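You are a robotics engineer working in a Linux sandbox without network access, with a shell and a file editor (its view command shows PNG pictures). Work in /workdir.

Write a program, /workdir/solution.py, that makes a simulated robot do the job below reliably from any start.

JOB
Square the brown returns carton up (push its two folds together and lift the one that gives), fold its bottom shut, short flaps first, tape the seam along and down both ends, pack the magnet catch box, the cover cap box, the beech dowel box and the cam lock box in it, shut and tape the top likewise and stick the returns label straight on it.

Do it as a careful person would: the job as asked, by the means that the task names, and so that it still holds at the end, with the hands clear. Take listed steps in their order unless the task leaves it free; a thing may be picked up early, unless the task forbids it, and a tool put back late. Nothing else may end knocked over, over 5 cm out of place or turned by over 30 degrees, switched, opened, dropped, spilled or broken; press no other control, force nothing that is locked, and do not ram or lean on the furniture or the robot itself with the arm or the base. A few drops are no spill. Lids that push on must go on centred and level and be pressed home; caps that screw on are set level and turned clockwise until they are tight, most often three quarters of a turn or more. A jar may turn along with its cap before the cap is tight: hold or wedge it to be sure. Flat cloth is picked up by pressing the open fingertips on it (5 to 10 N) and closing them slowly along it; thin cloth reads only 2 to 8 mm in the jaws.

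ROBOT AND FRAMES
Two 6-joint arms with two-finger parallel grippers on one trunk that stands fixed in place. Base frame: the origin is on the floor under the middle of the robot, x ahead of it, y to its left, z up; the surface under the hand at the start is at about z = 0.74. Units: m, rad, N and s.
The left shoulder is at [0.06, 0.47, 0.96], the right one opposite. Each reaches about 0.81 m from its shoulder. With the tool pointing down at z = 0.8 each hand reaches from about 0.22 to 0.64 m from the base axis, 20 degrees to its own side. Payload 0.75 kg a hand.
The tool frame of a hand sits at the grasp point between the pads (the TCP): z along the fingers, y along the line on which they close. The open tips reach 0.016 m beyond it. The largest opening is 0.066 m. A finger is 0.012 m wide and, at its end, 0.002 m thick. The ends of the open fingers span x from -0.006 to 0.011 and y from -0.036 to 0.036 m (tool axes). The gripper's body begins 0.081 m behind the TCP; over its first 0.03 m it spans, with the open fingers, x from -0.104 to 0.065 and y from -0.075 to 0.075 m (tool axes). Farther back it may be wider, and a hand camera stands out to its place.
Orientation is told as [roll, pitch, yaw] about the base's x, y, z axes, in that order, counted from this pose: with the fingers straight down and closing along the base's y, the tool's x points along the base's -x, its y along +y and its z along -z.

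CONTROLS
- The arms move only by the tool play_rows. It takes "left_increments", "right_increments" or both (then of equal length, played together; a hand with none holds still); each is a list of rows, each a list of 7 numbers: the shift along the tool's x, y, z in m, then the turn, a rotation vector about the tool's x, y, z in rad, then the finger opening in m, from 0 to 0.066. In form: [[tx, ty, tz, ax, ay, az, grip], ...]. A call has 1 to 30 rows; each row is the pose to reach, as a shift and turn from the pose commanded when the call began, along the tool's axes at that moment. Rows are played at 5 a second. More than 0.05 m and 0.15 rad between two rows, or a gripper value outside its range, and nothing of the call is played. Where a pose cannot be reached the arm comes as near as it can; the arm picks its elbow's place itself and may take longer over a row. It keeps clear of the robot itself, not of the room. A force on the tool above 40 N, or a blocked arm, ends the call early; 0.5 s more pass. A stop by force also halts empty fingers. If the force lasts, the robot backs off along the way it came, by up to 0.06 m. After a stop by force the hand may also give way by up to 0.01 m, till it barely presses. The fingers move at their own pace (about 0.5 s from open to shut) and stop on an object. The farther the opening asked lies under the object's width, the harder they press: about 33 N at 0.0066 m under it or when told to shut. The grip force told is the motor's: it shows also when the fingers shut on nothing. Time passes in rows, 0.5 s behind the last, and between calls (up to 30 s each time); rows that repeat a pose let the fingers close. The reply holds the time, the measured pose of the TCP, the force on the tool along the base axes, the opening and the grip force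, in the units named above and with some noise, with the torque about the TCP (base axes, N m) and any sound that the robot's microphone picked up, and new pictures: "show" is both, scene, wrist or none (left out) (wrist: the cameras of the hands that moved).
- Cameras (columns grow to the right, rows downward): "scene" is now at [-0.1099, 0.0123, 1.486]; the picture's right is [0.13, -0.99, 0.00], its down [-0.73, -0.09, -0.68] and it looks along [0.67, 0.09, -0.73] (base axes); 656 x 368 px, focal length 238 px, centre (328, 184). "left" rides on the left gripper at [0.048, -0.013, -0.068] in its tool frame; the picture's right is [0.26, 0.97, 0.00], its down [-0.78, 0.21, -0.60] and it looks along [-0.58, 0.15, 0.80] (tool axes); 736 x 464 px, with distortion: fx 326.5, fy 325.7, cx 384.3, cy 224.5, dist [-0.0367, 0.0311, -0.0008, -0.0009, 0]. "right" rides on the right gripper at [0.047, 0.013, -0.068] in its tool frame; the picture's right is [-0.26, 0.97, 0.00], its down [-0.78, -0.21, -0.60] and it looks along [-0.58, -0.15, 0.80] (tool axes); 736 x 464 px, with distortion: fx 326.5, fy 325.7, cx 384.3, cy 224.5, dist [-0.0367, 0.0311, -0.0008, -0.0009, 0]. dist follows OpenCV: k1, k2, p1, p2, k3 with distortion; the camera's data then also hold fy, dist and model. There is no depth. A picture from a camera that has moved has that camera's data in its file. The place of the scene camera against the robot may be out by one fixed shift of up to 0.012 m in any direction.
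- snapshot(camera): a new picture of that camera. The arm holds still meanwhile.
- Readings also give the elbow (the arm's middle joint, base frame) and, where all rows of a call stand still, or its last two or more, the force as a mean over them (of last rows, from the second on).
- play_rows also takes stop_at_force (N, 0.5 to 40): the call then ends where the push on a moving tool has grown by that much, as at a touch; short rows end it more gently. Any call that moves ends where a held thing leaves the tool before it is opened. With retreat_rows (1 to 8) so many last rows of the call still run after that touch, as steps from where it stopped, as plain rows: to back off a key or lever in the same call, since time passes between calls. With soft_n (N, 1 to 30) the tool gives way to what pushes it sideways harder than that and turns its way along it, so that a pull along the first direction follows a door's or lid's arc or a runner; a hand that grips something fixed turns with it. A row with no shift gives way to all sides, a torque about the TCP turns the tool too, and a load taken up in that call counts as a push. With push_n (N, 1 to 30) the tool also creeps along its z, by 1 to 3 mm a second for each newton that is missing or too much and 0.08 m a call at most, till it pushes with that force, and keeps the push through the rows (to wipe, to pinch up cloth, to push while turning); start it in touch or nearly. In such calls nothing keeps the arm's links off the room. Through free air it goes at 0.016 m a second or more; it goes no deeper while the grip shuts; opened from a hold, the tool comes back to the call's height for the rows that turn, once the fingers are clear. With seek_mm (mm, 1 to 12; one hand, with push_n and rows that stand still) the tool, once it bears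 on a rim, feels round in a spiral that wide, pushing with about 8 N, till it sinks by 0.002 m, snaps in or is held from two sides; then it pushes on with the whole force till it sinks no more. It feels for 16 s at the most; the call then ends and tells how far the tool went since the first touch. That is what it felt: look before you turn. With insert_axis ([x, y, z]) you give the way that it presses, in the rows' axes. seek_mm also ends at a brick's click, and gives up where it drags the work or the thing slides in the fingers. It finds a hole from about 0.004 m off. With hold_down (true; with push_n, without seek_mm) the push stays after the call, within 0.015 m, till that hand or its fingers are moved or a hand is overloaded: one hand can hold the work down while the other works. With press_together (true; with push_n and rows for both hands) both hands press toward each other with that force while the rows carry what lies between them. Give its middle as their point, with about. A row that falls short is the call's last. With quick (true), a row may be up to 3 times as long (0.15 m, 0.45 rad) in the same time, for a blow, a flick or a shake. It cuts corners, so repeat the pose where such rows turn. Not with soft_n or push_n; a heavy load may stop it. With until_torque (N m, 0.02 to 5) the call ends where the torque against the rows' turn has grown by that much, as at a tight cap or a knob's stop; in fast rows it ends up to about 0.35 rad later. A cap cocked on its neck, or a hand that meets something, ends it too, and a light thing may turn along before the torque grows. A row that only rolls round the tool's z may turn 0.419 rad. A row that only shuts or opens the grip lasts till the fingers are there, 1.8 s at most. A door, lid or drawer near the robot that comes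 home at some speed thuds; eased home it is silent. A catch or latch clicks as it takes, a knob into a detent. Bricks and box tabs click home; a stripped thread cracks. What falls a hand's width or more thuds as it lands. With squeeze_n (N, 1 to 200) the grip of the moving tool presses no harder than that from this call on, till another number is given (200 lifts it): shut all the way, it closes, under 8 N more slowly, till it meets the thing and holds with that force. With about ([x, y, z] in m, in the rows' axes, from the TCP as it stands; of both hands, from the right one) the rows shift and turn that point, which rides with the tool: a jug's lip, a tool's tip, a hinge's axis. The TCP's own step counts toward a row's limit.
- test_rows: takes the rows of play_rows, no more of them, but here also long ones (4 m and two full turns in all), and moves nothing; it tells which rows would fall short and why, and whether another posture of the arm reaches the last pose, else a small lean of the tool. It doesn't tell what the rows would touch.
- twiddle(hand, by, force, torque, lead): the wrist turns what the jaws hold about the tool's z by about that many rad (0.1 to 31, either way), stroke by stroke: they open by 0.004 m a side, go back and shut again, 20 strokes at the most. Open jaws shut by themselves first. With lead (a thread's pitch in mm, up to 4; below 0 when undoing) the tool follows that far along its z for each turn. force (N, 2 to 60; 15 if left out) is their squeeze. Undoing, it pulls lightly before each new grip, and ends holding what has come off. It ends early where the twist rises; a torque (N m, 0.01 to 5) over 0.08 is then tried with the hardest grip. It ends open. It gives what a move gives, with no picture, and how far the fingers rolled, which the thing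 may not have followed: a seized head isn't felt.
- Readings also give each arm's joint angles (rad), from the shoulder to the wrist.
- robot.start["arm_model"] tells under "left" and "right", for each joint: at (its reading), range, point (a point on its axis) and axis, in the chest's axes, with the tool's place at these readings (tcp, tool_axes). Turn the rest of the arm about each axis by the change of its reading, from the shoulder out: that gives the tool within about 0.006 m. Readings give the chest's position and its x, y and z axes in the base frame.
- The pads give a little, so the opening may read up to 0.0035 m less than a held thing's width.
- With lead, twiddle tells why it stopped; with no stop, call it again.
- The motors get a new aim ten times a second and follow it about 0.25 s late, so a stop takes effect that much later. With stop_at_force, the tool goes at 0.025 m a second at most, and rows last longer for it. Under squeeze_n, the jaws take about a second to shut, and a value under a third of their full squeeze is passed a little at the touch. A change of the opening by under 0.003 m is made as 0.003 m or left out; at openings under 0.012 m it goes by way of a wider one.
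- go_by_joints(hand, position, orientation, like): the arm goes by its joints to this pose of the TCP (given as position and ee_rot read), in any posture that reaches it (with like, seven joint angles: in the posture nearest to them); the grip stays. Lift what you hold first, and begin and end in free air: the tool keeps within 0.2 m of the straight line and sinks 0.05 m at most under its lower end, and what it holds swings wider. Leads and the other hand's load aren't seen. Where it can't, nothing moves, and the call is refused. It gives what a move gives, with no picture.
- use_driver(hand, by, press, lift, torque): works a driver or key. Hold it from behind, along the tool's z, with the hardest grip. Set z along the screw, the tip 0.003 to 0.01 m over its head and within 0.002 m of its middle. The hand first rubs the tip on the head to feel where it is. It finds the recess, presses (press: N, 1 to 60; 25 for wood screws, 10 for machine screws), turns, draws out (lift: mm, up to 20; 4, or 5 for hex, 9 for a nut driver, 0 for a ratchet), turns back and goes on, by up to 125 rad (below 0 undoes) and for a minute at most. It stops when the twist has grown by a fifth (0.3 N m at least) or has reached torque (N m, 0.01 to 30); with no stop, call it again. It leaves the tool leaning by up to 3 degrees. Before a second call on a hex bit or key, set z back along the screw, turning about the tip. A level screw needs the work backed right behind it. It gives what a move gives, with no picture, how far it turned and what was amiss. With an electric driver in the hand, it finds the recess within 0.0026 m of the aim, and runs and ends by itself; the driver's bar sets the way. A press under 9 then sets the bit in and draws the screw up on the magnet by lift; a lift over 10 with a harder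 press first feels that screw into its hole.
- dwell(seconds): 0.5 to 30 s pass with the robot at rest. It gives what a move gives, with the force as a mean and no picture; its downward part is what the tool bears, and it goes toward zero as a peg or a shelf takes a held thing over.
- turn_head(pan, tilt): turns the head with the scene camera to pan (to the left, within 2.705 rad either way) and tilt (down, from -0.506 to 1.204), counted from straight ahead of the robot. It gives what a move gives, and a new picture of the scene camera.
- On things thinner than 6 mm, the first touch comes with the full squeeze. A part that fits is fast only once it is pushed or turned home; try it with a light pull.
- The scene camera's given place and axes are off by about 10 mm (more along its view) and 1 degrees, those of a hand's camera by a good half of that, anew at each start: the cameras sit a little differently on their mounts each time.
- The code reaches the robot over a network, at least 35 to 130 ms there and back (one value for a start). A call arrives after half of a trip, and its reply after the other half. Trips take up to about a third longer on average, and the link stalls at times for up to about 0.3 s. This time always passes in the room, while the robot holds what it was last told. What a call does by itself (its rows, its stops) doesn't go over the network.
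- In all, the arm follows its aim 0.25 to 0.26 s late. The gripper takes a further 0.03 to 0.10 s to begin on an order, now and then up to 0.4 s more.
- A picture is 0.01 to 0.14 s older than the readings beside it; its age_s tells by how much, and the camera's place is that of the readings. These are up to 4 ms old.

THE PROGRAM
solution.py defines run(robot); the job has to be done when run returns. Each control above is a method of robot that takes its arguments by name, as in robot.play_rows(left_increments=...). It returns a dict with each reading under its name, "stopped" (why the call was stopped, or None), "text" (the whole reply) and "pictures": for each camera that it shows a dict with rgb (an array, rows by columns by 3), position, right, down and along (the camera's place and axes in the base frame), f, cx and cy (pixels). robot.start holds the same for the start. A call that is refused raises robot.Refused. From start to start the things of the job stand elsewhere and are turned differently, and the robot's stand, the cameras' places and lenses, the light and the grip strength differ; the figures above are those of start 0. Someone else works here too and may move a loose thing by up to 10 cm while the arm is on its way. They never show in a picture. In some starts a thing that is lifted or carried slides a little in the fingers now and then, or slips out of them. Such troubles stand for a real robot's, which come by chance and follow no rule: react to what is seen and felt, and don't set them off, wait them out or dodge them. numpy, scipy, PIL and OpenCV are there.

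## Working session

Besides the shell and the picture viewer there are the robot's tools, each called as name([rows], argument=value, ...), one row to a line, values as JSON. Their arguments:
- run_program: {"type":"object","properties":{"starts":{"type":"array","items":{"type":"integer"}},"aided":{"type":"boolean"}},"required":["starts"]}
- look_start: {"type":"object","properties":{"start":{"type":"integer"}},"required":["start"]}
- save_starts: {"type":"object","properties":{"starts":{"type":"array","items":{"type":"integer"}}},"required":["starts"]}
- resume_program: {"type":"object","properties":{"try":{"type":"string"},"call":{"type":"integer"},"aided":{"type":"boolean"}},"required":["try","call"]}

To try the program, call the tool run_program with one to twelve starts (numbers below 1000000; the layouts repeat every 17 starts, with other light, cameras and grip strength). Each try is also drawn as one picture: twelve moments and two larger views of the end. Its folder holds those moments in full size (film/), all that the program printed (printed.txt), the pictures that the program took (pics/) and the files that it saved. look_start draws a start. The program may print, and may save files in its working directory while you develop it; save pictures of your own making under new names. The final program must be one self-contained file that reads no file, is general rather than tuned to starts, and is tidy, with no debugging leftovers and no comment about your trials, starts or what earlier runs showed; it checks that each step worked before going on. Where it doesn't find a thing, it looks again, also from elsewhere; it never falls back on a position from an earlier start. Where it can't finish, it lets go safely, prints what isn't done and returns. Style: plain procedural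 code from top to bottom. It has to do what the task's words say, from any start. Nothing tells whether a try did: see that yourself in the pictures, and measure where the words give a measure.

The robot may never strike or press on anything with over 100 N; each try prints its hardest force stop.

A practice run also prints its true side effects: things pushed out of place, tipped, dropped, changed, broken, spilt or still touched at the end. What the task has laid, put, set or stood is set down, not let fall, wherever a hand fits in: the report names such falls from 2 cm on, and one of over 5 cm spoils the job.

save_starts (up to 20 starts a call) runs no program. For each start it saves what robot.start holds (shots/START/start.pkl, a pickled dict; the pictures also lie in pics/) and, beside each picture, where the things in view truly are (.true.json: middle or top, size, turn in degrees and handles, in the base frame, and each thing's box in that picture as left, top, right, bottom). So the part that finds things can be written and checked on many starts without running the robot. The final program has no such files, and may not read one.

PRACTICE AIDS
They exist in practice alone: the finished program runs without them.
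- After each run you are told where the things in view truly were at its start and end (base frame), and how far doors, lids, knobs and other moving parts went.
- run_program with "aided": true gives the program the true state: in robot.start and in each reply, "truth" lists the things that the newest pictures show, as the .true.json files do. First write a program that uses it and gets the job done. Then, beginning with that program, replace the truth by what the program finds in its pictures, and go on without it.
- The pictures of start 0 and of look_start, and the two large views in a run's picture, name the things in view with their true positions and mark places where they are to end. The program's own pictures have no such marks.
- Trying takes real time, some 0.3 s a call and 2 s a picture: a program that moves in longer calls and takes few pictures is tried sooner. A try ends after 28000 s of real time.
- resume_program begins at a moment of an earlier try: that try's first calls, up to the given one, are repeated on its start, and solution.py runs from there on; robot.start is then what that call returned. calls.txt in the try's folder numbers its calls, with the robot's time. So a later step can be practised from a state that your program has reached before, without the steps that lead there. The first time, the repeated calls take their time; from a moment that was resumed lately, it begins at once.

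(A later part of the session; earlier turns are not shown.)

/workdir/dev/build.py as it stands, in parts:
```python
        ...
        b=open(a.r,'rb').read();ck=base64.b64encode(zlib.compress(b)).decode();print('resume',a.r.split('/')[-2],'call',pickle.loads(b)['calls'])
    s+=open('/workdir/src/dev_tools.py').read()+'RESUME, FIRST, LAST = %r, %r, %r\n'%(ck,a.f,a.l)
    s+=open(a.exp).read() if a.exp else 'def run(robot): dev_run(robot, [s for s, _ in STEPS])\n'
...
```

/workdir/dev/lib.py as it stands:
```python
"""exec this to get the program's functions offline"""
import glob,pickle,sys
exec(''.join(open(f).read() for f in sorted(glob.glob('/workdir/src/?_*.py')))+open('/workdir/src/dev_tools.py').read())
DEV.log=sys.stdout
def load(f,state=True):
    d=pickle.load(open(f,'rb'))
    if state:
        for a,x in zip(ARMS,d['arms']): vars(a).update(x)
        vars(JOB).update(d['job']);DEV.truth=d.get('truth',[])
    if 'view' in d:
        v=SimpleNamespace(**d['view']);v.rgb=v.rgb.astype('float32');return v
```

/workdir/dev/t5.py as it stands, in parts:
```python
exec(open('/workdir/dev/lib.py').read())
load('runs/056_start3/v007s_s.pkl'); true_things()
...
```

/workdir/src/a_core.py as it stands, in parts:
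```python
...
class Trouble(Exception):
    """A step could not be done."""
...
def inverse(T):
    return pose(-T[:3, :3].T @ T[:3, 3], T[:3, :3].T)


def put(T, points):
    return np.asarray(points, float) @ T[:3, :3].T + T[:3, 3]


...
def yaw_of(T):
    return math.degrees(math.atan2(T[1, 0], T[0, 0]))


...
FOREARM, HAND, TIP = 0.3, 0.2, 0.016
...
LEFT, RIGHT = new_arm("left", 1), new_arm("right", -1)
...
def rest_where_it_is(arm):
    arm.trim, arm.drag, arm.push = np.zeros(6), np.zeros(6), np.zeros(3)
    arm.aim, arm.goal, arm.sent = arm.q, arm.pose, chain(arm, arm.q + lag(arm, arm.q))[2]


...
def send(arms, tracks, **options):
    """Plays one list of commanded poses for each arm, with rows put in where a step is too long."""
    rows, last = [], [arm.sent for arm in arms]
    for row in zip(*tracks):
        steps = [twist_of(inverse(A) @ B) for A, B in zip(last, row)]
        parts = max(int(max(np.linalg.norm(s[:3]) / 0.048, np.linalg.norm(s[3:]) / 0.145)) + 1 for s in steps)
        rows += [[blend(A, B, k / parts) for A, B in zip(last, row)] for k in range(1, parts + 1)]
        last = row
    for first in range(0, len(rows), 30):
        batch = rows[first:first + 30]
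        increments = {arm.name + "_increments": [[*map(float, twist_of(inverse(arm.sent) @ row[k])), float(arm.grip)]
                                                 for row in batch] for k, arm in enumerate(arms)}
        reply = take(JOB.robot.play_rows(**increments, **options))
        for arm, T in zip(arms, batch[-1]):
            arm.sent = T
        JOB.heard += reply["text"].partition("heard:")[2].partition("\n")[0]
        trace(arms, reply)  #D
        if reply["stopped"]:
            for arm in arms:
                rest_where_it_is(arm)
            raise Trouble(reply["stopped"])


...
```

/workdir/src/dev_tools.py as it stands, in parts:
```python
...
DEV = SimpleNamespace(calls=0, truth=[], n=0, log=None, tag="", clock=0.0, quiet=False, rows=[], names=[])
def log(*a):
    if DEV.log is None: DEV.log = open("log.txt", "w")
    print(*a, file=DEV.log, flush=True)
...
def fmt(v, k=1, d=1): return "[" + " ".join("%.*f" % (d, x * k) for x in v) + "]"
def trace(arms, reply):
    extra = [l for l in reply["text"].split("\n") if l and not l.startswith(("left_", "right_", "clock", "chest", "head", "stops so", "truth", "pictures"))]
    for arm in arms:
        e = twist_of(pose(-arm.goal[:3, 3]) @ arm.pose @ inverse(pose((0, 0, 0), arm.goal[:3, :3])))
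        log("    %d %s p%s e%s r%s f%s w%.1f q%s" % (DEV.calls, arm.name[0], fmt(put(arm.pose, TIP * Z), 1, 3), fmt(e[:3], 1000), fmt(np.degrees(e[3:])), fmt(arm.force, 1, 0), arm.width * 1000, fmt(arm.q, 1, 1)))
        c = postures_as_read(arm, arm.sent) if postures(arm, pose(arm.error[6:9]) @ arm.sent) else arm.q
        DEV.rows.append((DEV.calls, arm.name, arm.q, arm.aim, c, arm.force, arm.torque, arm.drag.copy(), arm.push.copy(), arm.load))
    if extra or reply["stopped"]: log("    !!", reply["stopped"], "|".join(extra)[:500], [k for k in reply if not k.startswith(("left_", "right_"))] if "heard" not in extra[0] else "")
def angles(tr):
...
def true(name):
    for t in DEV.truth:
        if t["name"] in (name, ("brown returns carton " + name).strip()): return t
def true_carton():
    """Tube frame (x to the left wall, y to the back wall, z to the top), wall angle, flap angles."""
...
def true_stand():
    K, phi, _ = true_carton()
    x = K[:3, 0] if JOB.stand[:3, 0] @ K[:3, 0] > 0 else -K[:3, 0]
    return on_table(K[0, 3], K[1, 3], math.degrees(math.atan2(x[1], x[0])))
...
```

```bash
cd /workdir; python3 - <<'E'
import re
s=open('src/dev_tools.py').read()
s=s.replace('''if l and not l.startswith(("left_", "right_", "clock", "chest", "head", "stops so", "truth", "pictures"))]''','''if l and "joints allow" not in l and not l.startswith(("left_", "right_", "clock", "chest", "head", "stops so", "truth", "pictures"))]''')
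s=s.replace('''log("    !!", reply["stopped"], "|".join(extra)[:500], [k for k in reply if not k.startswith(("left_", "right_"))] if "heard" not in extra[0] else "")''','''log("    !!", reply["stopped"], "|".join(extra)[:300])''')
open('src/dev_tools.py','w').write(s)
s=open('src/a_core.py').read()
s=s.replace('''        if reply["stopped"]:
            for arm in arms:
                rest_where_it_is(arm)
            raise Trouble(reply["stopped"])
''','''        if reply["stopped"] or "out of reach" in reply["text"]:
            for arm in arms:
                rest_where_it_is(arm)
            raise Trouble(reply["stopped"] or "a pose is out of reach")
''')
open('src/a_core.py','w').write(s)
E
ls runs/059_start3/*.pkl | xargs -n1 basename | tr '\n' ' '; grep -v "joints allow" runs/059_start3/log.txt | sed -n '/== pack/,$p' | cut -c1-150 | grep -v '!!' | head -70
```

```text
ck_pack.pkl ck_slide.pkl ck_spread.pkl rows.pkl v001s_s.pkl v002s_clasp.pkl v003s_moved.pkl v004s_s.pkl v005s_out.pkl v006s_s.pkl v007s_s.pkl v008l_over.pkl v009l_held.pkl v010s_wall.pkl v011l_wall.pkl v012s_down.pkl v013l_in.pkl v014s_s.pkl v015l_over.pkl v016l_held.pkl v017s_wall.pkl v018l_wall.pkl v019s_down.pkl v020l_in.pkl v021s_s.pkl v022l_over.pkl v023l_held.pkl v024s_wall.pkl v025l_wall.pkl v026s_down.pkl v027l_in.pkl v028s_s.pkl v029l_over.pkl v030l_held.pkl == pack call 382 t=561 real 84
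  v007s_s t=561 K[0.350 -0.034 0.792] x[0.02 1.00 0.00] z[0.00 -0.00 1.00] phi=88.1 bt=-27
   choose left box 0.98 1
    384 l p[0.443 0.314 0.835] e[-3.7 -1.4 1.7] r[0.1 0.1 0.1] f[-6 4 1] w66.0 q[0.4 0.2 2.1 -0.0 0.5 0.1]
  v008l_over t=564 
    386 l p[0.447 0.314 0.776] e[0.2 -1.2 3.3] r[0.1 -0.3 0.1] f[2 -2 3] w66.0 q[0.4 0.4 2.1 -0.0 0.3 0.1]
    387 l p[0.447 0.317 0.773] e[0.5 1.7 0.0] r[-0.2 -0.1 -0.2] f[-0 -0 2] w66.0 q[0.4 0.4 2.1 0.0 0.3 0.0]
    388 l p[0.447 0.316 0.772] e[-0.0 0.6 -1.2] r[-0.0 0.3 -0.1] f[-5 4 1] w66.0 q[0.4 0.4 2.1 0.0 0.3 0.0]
    389 l p[0.447 0.315 0.772] e[0.2 -0.1 -0.9] r[-0.1 0.0 0.1] f[8 -3 -4] w66.0 q[0.4 0.4 2.1 -0.0 0.3 0.1]
    390 l p[0.447 0.314 0.773] e[0.2 -1.0 0.3] r[-0.1 -0.3 -0.4] f[6 -4 0] w47.2 q[0.4 0.4 2.1 -0.0 0.3 0.0]
    391 l p[0.445 0.314 0.870] e[-1.6 -1.1 -2.9] r[0.1 0.2 -0.3] f[-1 1 -7] w47.2 q[0.4 0.1 2.0 0.0 0.6 0.0]
  v009l_held t=572 
   choose left pack 0.94 2
    route 2 0.0 [0.069 0.005]
    393 l p[0.363 -0.023 0.957] e[-2.1 1.3 -0.1] r[0.1 -0.0 0.0] f[-5 9 -3] w47.2 q[1.0 0.4 1.4 -0.1 0.8 1.1]
    394 l p[0.383 -0.055 0.814] e[-1.8 1.8 -1.2] r[-0.0 -0.1 -0.1] f[-6 13 -1] w47.2 q[1.1 0.8 1.1 -0.2 0.9 1.2]
    395 l p[0.385 -0.058 0.815] e[-0.5 -0.6 -0.2] r[0.1 0.1 -0.0] f[-7 13 -1] w47.2 q[1.1 0.8 1.1 -0.2 0.9 1.2]
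    396 l p[0.391 -0.058 0.816] e[0.3 -0.8 0.5] r[0.1 0.2 -0.0] f[-7 13 -0] w47.2 q[1.1 0.9 1.0 -0.2 0.9 1.2]
  v010s_wall t=580 K[0.351 -0.034 0.792] x[0.03 1.00 0.00] z[-0.00 -0.00 1.00] phi=88.1 fb=90 ft=-26 lb=91 rb=92
  v011l_wall t=580 
    399 l p[0.392 -0.058 0.795] e[1.5 -0.9 1.8] r[-0.1 0.0 -0.0] f[2 -1 1] w47.2 q[1.1 0.9 1.1 -0.2 0.8 1.2]
    400 l p[0.390 -0.059 0.779] e[0.6 -1.5 1.6] r[0.0 0.0 0.1] f[1 -3 2] w47.2 q[1.1 0.9 1.1 -0.2 0.8 1.2]
  v012s_down t=582 K[0.352 -0.035 0.792] x[0.03 1.00 0.00] z[0.00 -0.00 1.00] phi=88.1 bb=90 fb=90 ft=-26 lb=91 rb=92
    402 l p[0.389 -0.059 0.779] e[0.4 -1.8 1.7] r[0.1 -0.0 -0.0] f[-5 6 2] w52.2 q[1.1 0.9 1.1 -0.2 0.8 1.2]
    403 l p[0.386 -0.059 0.815] e[0.7 -1.2 -0.4] r[-0.2 0.0 -0.1] f[6 -13 -2] w52.2 q[1.1 0.8 1.1 -0.2 0.9 1.2]
    404 l p[0.365 -0.027 0.957] e[0.5 -2.1 -0.2] r[0.1 0.0 -0.1] f[5 -11 1] w52.2 q[1.0 0.4 1.4 -0.1 0.8 1.1]
  v013l_in t=587 
  v014s_s t=587 K[0.352 -0.035 0.792] x[0.03 1.00 0.00] z[0.00 -0.00 1.00] phi=88.1 bt=-27 fb=90 ft=-26 lb=90
magnet catch box [-26.0 -36.8 25.0] 0.7060768913725042 8
   choose left box 0.23 1
    route 2 0.0 [0.02  0.051]
    407 l p[0.350 0.354 0.833] e[0.4 1.1 0.1] r[-0.3 -0.1 0.2] f[6 -4 -3] w66.0 q[0.4 -0.0 2.5 0.0 0.4 0.0]
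  v015l_over t=591 
    409 l p[0.351 0.355 0.775] e[1.4 1.6 2.2] r[-0.0 -0.1 0.2] f[2 -0 3] w66.0 q[0.4 0.2 2.5 -0.0 0.1 0.1]
    410 l p[0.350 0.352 0.772] e[-0.3 -1.0 -0.8] r[0.1 0.1 -0.2] f[2 -2 4] w66.0 q[0.4 0.2 2.5 -0.0 0.1 0.1]
    411 l p[0.351 0.354 0.772] e[0.6 0.7 -0.7] r[0.1 0.1 -0.0] f[3 -1 -6] w66.0 q[0.4 0.2 2.5 -0.0 0.1 0.1]
    412 l p[0.350 0.352 0.773] e[-0.1 -0.8 0.4] r[-0.4 0.1 -0.2] f[5 -3 -5] w66.0 q[0.4 0.2 2.5 0.0 0.1 0.0]
    413 l p[0.351 0.352 0.774] e[1.0 -1.0 1.3] r[-0.3 -0.3 -0.1] f[6 -2 0] w46.8 q[0.4 0.2 2.5 -0.0 0.1 0.1]
    414 l p[0.350 0.353 0.871] e[0.1 -0.0 -1.9] r[-0.1 -0.0 0.0] f[-1 -1 -7] w46.8 q[0.4 -0.2 2.4 0.0 0.5 0.0]
  v016l_held t=599 
   choose left pack 0.99 0
    route 2 -0.001 [0.079 0.005]
    416 l p[0.367 -0.025 0.959] e[-0.3 0.6 2.0] r[-0.1 -0.2 0.1] f[-6 11 -3] w46.8 q[1.0 0.4 1.4 -0.1 0.8 1.1]
    417 l p[0.389 -0.010 0.818] e[0.2 -1.4 2.0] r[-0.2 0.1 0.1] f[6 -14 -3] w46.8 q[1.1 0.8 1.1 -0.3 1.1 1.2]
    418 l p[0.390 -0.009 0.817] e[1.2 -0.5 1.0] r[-0.1 -0.3 -0.1] f[8 -13 -2] w46.8 q[1.1 0.8 1.1 -0.3 1.0 1.2]
    419 l p[0.389 -0.008 0.816] e[0.1 0.6 -0.4] r[-0.3 0.2 0.4] f[6 -12 -3] w46.8 q[1.1 0.8 1.1 -0.3 1.0 1.2]
    420 l p[0.394 -0.009 0.816] e[-1.1 -0.1 0.1] r[0.1 0.6 -0.0] f[-8 13 -0] w46.8 q[1.1 0.8 1.1 -0.3 1.1 1.2]
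  v017s_wall t=607 K[0.353 -0.035 0.792] x[0.03 1.00 -0.00] z[0.00 0.00 1.00] phi=88.1 bt=-27 fb=90 ft=-26 lb=90 rb=90
  v018l_wall t=607 
    423 l p[0.394 -0.009 0.795] e[0.7 0.2 0.6] r[-0.4 0.4 -0.0] f[1 -4 3] w46.8 q[1.1 0.9 1.1 -0.3 1.0 1.2]
    424 l p[0.393 -0.008 0.774] e[0.2 1.2 0.6] r[0.1 0.0 0.1] f[-3 8 3] w46.8 q[1.1 0.9 1.1 -0.3 1.0 1.2]
  v019s_down t=610 K[0.353 -0.037 0.792] x[0.04 1.00 -0.00] z[0.00 0.00 1.00] phi=88.1 bt=-27 fb=90 ft=-26 lb=90 rb=90
    426 l p[0.393 -0.008 0.773] e[0.4 0.9 0.2] r[-0.0 -0.1 0.1] f[3 -4 4] w51.4 q[1.1 0.9 1.1 -0.3 1.0 1.2]
    427 l p[0.387 -0.008 0.814] e[-1.6 1.3 -2.3] r[0.3 0.2 0.1] f[6 -9 -2] w51.8 q[1.1 0.8 1.1 -0.3 1.0 1.2]
    428 l p[0.370 -0.024 0.957] e[3.1 1.5 0.0] r[-0.1 0.2 0.0] f[5 -9 0] w51.8 q[1.0 0.4 1.4 -0.0 0.8 1.1]
  v020l_in t=615 
  v021s_s t=615 K[0.353 -0.037 0.792] x[0.04 1.00 0.00] z[0.00 -0.00 1.00] phi=88.1 bt=-27 fb=90 ft=-26 lb=90
cover cap box [26.7 -36.5 25.0] 0.5132239065827235 8
   choose left box 1.0 1
    route 2 0.0 [0.02  0.051]
    431 l p[0.412 0.226 0.834] e[0.2 1.0 0.8] r[-0.2 -0.2 -0.1] f[2 -1 3] w65.8 q[0.6 0.3 2.0 -0.2 0.5 0.4]
  v022l_over t=618 
    433 l p[0.413 0.227 0.773] e[0.7 2.3 -0.2] r[0.1 -0.0 0.1] f[1 -0 3] w65.8 q[0.6 0.4 2.1 -0.2 0.3 0.5]
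    434 l p[0.412 0.224 0.772] e[0.2 -1.3 -0.6] r[0.0 0.1 0.1] f[-5 5 2] w65.8 q[0.7 0.4 2.1 -0.2 0.3 0.5]
    435 l p[0.411 0.224 0.773] e[-0.7 -0.6 -0.3] r[-0.1 -0.2 -0.5] f[6 -5 -4] w65.8 q[0.7 0.4 2.1 -0.2 0.3 0.5]
    436 l p[0.411 0.226 0.773] e[-1.5 1.0 -0.4] r[0.2 -0.2 -0.4] f[4 -2 1] w46.8 q[0.7 0.4 2.1 -0.2 0.3 0.5]
    437 l p[0.413 0.223 0.874] e[0.9 -1.6 1.3] r[-0.2 -0.1 -0.0] f[-2 2 -6] w46.8 q[0.7 0.2 2.0 -0.1 0.6 0.4]
  v023l_held t=625 
   choose left pack 0.41 2
    route 3 0.0 [0.073 0.005]
```

```bash
cd /workdir; R=runs/059_start3; python3 dev/mont.py $R/v011l_wall.pkl $R/v013l_in.pkl $R/v020l_in.pkl $R/v025l_wall.pkl $R/v027l_in.pkl $R/v009l_held.pkl -c 2; cat dev/mont.py | head -30
```

```text
import sys,pickle,numpy as np,cv2
from PIL import Image
def load(f):
    if f.endswith('.pkl'): return pickle.load(open(f,'rb'))['pic']['rgb']
    return np.array(Image.open(f).convert('RGB'))
def mont(files,cols=2,scale=1.0,out='dev/v.png',flip=False,crop=None):
    ims=[]
    for f in files:
        im=load(f).copy()
        if crop and im.shape[1]==656: im=im[crop[1]:crop[3],crop[0]:crop[2]]
        if flip and im.shape[1]==736: im=im[::-1,::-1].copy()
        im=cv2.resize(im,None,fx=scale,fy=scale,interpolation=cv2.INTER_AREA if scale<1 else cv2.INTER_CUBIC)
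        cv2.putText(im,f.split('/')[-1][:-4],(4,16),0,0.5,(255,255,0),1,cv2.LINE_AA)
        ims.append(im)
    H=max(i.shape[0] for i in ims);W=max(i.shape[1] for i in ims)
    ims=[np.pad(i,((0,H-i.shape[0]),(0,W-i.shape[1]),(0,0))) for i in ims]
    while len(ims)%cols: ims.append(np.zeros_like(ims[0]))
    Image.fromarray(np.vstack([np.hstack(ims[i:i+cols]) for i in range(0,len(ims),cols)])).save(out)
if __name__=='__main__':
    import argparse
    a=argparse.ArgumentParser();a.add_argument('files',nargs='+');a.add_argument('-c',type=int,default=2);a.add_argument('-s',type=float,default=1.0);a.add_argument('-o',default='dev/v.png');a.add_argument('-f',action='store_true');a.add_argument('-k',type=int,nargs=4)
    a=a.parse_args();mont(a.files,a.c,a.s,a.o,a.f,a.k)
```

View /workdir/dev/v.png

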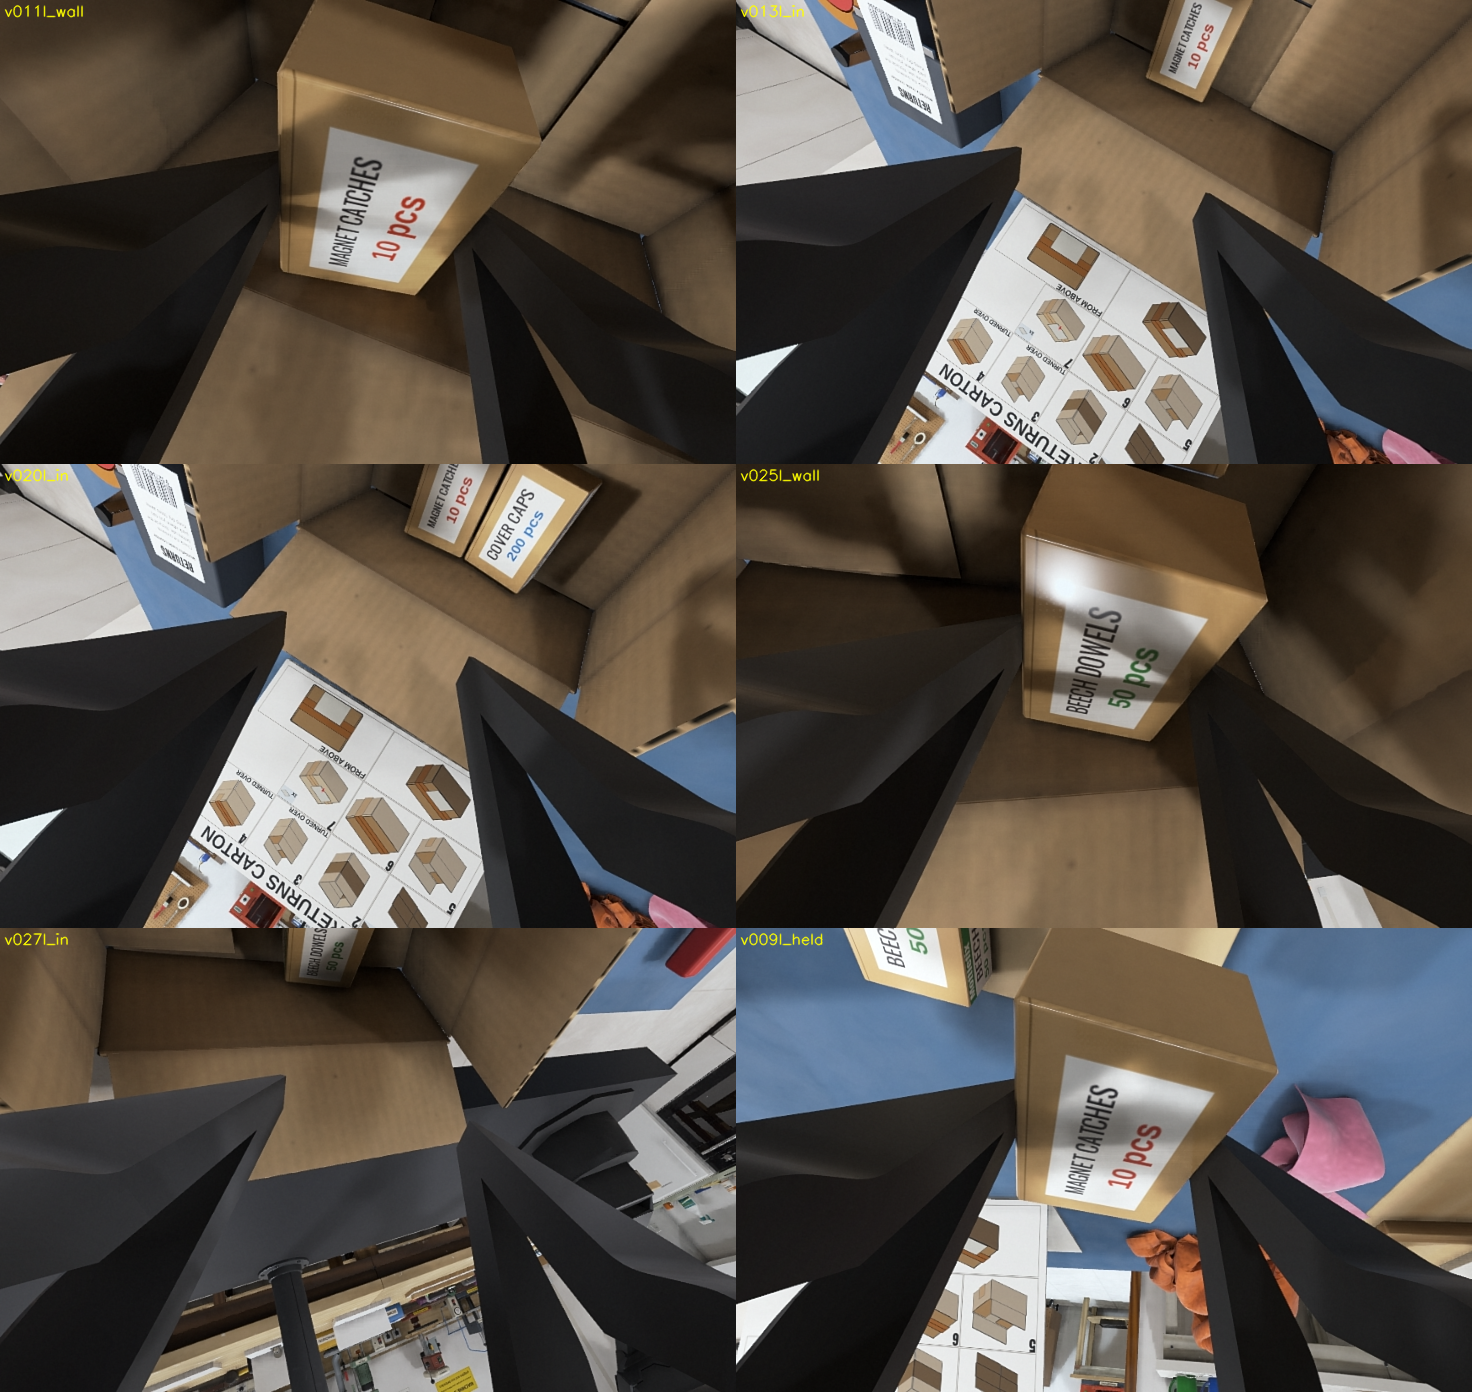

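```bash
cd /workdir; grep -v "joints allow" runs/059_start3/log.txt | sed -n '/v023l_held/,$p' | cut -c1-150 | grep -v '!!' | head -16; python3 - <<'E'
exec(open('dev/lib.py').read())
import glob
for f in sorted(glob.glob('runs/059_start3/v0[012]*s_*.pkl'))[7:]:
    v=load(f); K,phi,fl=true_carton(); S=true_stand()
    out=[]
    for t in DEV.truth:
        if t['name'].endswith(' box'):
            c=put(inverse(S),t['centre'])
            if abs(c[0])<0.11 and abs(c[1])<0.08: out.append((t['name'][:5],fmt(c,1000),t['tilt']))
    print(f[-14:],fmt(S[:2,3],1000),round(yaw_of(S),1),'tips',fmt(put(inverse(S)@LEFT.pose,TIP*Z),1000),out)
for t in DEV.truth:
    if 'wall' in t['name'] or t['name']=='brown returns carton': print(t)
E
```

```text
  v023l_held t=625 
   choose left pack 0.41 2
    route 3 0.0 [0.073 0.005]
    439 l p[0.339 -0.026 0.961] e[0.4 0.6 4.2] r[-0.1 -0.3 -0.3] f[-7 8 -2] w46.8 q[0.9 0.7 0.9 0.5 1.4 -2.4]
    440 l p[0.317 -0.057 0.817] e[0.7 0.3 1.4] r[0.1 -0.3 -0.2] f[-10 15 0] w46.8 q[1.0 1.0 0.7 0.4 1.4 -2.3]
    441 l p[0.317 -0.058 0.814] e[0.5 -0.3 -1.1] r[-0.0 -0.2 0.1] f[4 -5 2] w46.8 q[1.0 1.0 0.7 0.4 1.4 -2.3]
    442 l p[0.315 -0.058 0.818] e[-0.9 -0.2 3.0] r[0.2 0.2 0.2] f[-3 7 -3] w46.8 q[1.0 1.0 0.7 0.4 1.4 -2.3]
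    443 l p[0.316 -0.058 0.816] e[-0.0 -0.8 0.1] r[-0.4 -0.1 -0.1] f[9 -15 -2] w46.8 q[1.0 1.0 0.7 0.4 1.4 -2.3]
    444 l p[0.310 -0.058 0.816] e[-0.2 -0.3 0.2] r[-0.4 -0.1 -0.4] f[10 -16 -2] w46.8 q[1.0 1.0 0.8 0.4 1.4 -2.3]
  v024s_wall t=638 K[0.353 -0.037 0.792] x[0.04 1.00 -0.00] z[0.00 0.00 1.00] phi=88.1 bt=-27 ft=-26 lb=90 rb=90
  v025l_wall t=638 
    447 l p[0.306 -0.059 0.795] e[-4.9 -1.4 1.6] r[-0.1 0.6 -0.3] f[-10 12 4] w47.2 q[1.0 1.0 0.8 0.4 1.3 -2.3]
    448 l p[0.309 -0.063 0.789] e[-3.3 -5.0 12.0] r[-1.1 0.3 -0.1] f[-11 12 10] w47.2 q[1.0 1.1 0.8 0.4 1.3 -2.3]
  v026s_down t=640 K[0.357 -0.038 0.792] x[0.04 1.00 0.00] z[0.00 -0.00 1.00] phi=88.1 bb=90 bt=-27 ft=-26 lb=90 rb=90
    450 l p[0.312 -0.059 0.778] e[-0.5 -1.2 0.5] r[-0.2 -0.1 -0.2] f[-2 2 2] w52.2 q[1.0 1.1 0.8 0.4 1.3 -2.3]
    451 l p[0.317 -0.057 0.813] e[0.5 0.2 -2.6] r[-0.1 -0.3 -0.1] f[-2 2 -5] w52.0 q[1.0 1.0 0.7 0.4 1.4 -2.3]
v010s_wall.pkl [351.0 -34.5] 88.4 tips [-22.6 -40.9 76.0] [('magne', '[-24.4 -38.7 72.0]', 13)]
v012s_down.pkl [352.0 -34.9] 88.3 tips [-22.9 -38.3 38.9] [('magne', '[-26.0 -36.8 37.0]', 13)]
t3/v014s_s.pkl [352.0 -34.9] 88.3 tips [8.5 -13.1 216.5] [('magne', '[-26.0 -36.8 25.0]', 8)]
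v017s_wall.pkl [352.7 -34.6] 88.1 tips [26.7 -40.0 76.1] [('magne', '[-26.2 -37.2 25.0]', 8), ('cover', '[24.9 -38.5 72.0]', 1)]
v019s_down.pkl [353.5 -36.6] 87.6 tips [30.4 -38.3 33.6] [('magne', '[-26.9 -36.7 25.0]', 8), ('cover', '[28.1 -36.4 30.0]', 1)]
t3/v021s_s.pkl [353.3 -37.1] 87.5 tips [14.0 -16.4 216.8] [('magne', '[-27.4 -36.9 25.0]', 8), ('cover', '[26.7 -36.5 25.0]', 8)]
v024s_wall.pkl [353.4 -37.1] 87.5 tips [-22.4 42.2 75.7] [('magne', '[-27.3 -36.8 25.0]', 8), ('cover', '[26.7 -36.5 25.0]', 8), ('beech', '[-25.5 35.3 67.0]', 14)]
v026s_down.pkl [357.0 -37.9] 87.7 tips [-26.6 46.9 49.4] [('magne', '[-27.6 -39.1 25.0]', 9), ('cover', '[27.4 -35.9 25.0]', 8), ('beech', '[-28.5 33.9 42.0]', 34)]
t3/v028s_s.pkl [357.0 -37.9] 87.7 tips [10.0 16.3 217.4] [('magne', '[-27.5 -39.1 25.0]', 8), ('cover', '[27.4 -35.9 25.0]', 8), ('beech', '[-23.5 34.1 41.0]', 33)]
{'name': 'brown returns carton', 'centre': [0.434, -0.039, 0.792], 'size': [0.21, 0.101, 0.004], 'yaw': -92.0, 'tilt': 90, 'foot_top_z': [0.742, 0.843]}
{'name': 'brown returns carton back wall', 'centre': [0.28, -0.037, 0.792], 'moves': 'turns', 'axis': [0.0, 0.0, -1.0], 'pivot': [0.278, -0.142, 0.792], 'now': 91.9, 'shut_open': [90.0, 0.0]}
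{'name': 'brown returns carton left wall', 'centre': [0.361, 0.069, 0.792], 'moves': 'turns', 'axis': [0.0, 0.0, -1.0], 'pivot': [0.286, 0.068, 0.792], 'now': 88.1, 'shut_open': [90.0, 0.0]}
{'name': 'brown returns carton right wall', 'centre': [0.353, -0.145, 0.792], 'moves': 'turns', 'axis': [0.0, 0.0, -1.0], 'pivot': [0.428, -0.144, 0.792], 'now': 88.1, 'shut_open': [90.0, 0.0]}
```

```bash
cd /workdir
ls runs/033_start3/*.pkl runs/036_start3/*.pkl runs/040_start3/*.pkl runs/055_start3/*.pkl runs/056_start3/*.pkl | xargs -n1 | sed 's/runs\///; s/_start3//' | tr '\n' ' '; python3 dev/mont.py runs/059_start3/v007s_s.pkl -c 1 -s 2
```

```text
033/ck_end.pkl 033/ck_square.pkl 033/ck_stand_up.pkl 033/rows.pkl 033/v001s_things.pkl 033/v002s_phi105.pkl 033/v003s_over.pkl 033/v004s_phi137.pkl 033/v005s_phi105.pkl 033/v006s_phi90.pkl 033/v007s_squared.pkl 033/v008s_s.pkl 033/v009s_beside.pkl 033/v010s_clasp.pkl 033/v011s_turned.pkl 033/v012s_stood.pkl 033/v013s_stood.pkl 036/ck_end.pkl 036/ck_stand_up.pkl 036/ck_swivel.pkl 036/rows.pkl 036/v001s_s.pkl 036/v002s_clasp.pkl 036/v003s_turned.pkl 036/v004s_stood.pkl 036/v005s_s.pkl 036/v006s_clasp.pkl 036/v007s_turned.pkl 036/v008s_swivelled.pkl 040/ck_end.pkl 040/ck_hold.pkl 040/ck_long_flaps.pkl 040/ck_take_gun.pkl 040/rows.pkl 040/v001s_s.pkl 040/v002s_a15.pkl 040/v003s_a30.pkl 040/v004s_a45.pkl 040/v005s_a60.pkl 040/v006s_a75.pkl 040/v007s_a90.pkl 040/v008s_a105.pkl 040/v009s_a120.pkl 040/v010s_dw.pkl 040/v011s_b45.pkl 040/v012s_free.pkl 040/v013s_s.pkl 040/v014s_down.pkl 040/v015s_held.pkl 040/v016r_up.pkl 040/v017s_up.pkl 055/ck_end.pkl 055/ck_inspect.pkl 055/ck_put_back.pkl 055/rows.pkl 055/v001s_back.pkl 055/v002l_B.pkl 055/v003r_A.pkl 056/ck_back.pkl 056/ck_lay.pkl 056/ck_upright.pkl 056/rows.pkl 056/v001s_s.pkl 056/v002s_clasp.pkl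 056/v003s_turned.pkl 056/v004s_s.pkl 056/v005s_clasp.pkl 056/v006s_turned.pkl 056/v007s_s.pkl 
```

View /workdir/dev/v.png

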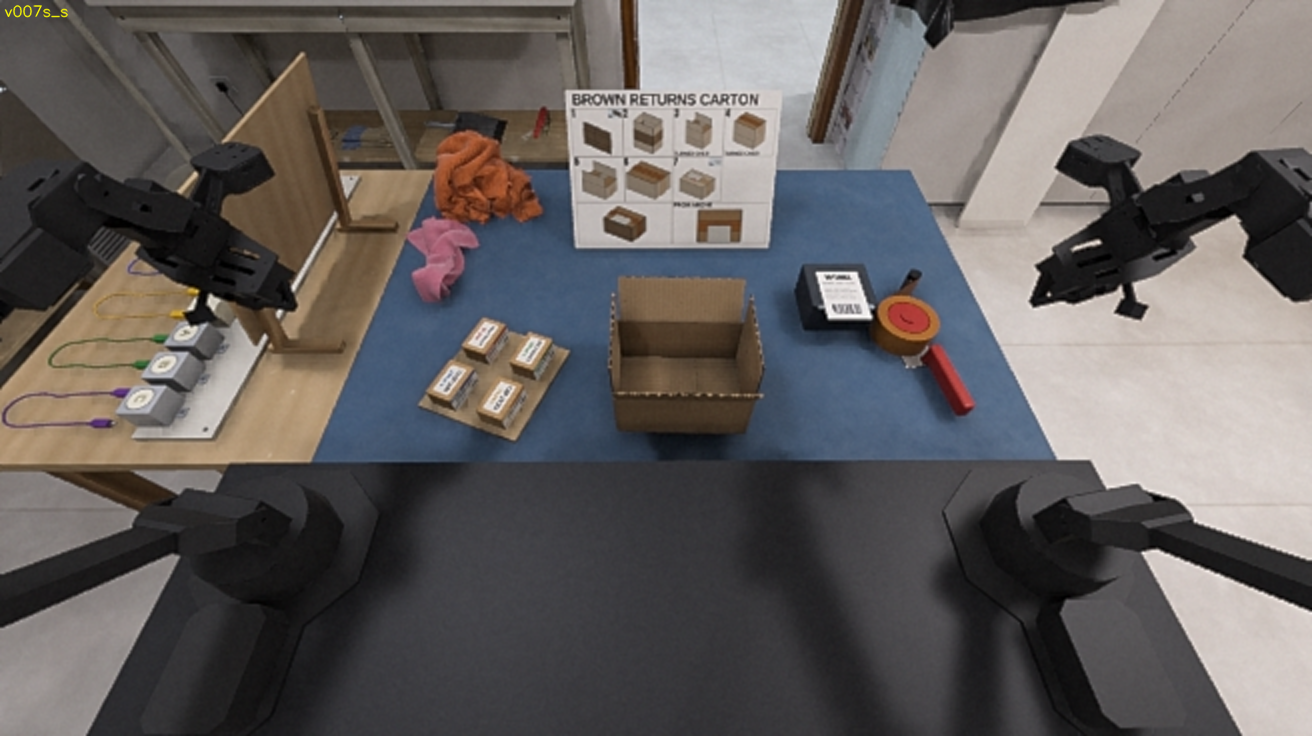

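```bash
cd /workdir; ls shots | sort -n | tr '\n' ' '; ls shots/3 shots/3/pics; python3 dev/mont.py $(for i in 1 2 4 5 6 7 8 9 10 11 12 13 14 15 16 0; do echo shots/$i/pics/000_scene.png; done) -c 4 -s 0.95 -k 130 40 530 300
```

```text
0 1 2 3 4 5 6 7 8 9 10 11 12 13 14 15 16 shots/3:
pics
start.pkl

shots/3/pics:
000_left.json
000_left.png
000_left.true.json
000_right.json
000_right.png
000_right.true.json
000_scene.json
000_scene.png
000_scene.true.json
```

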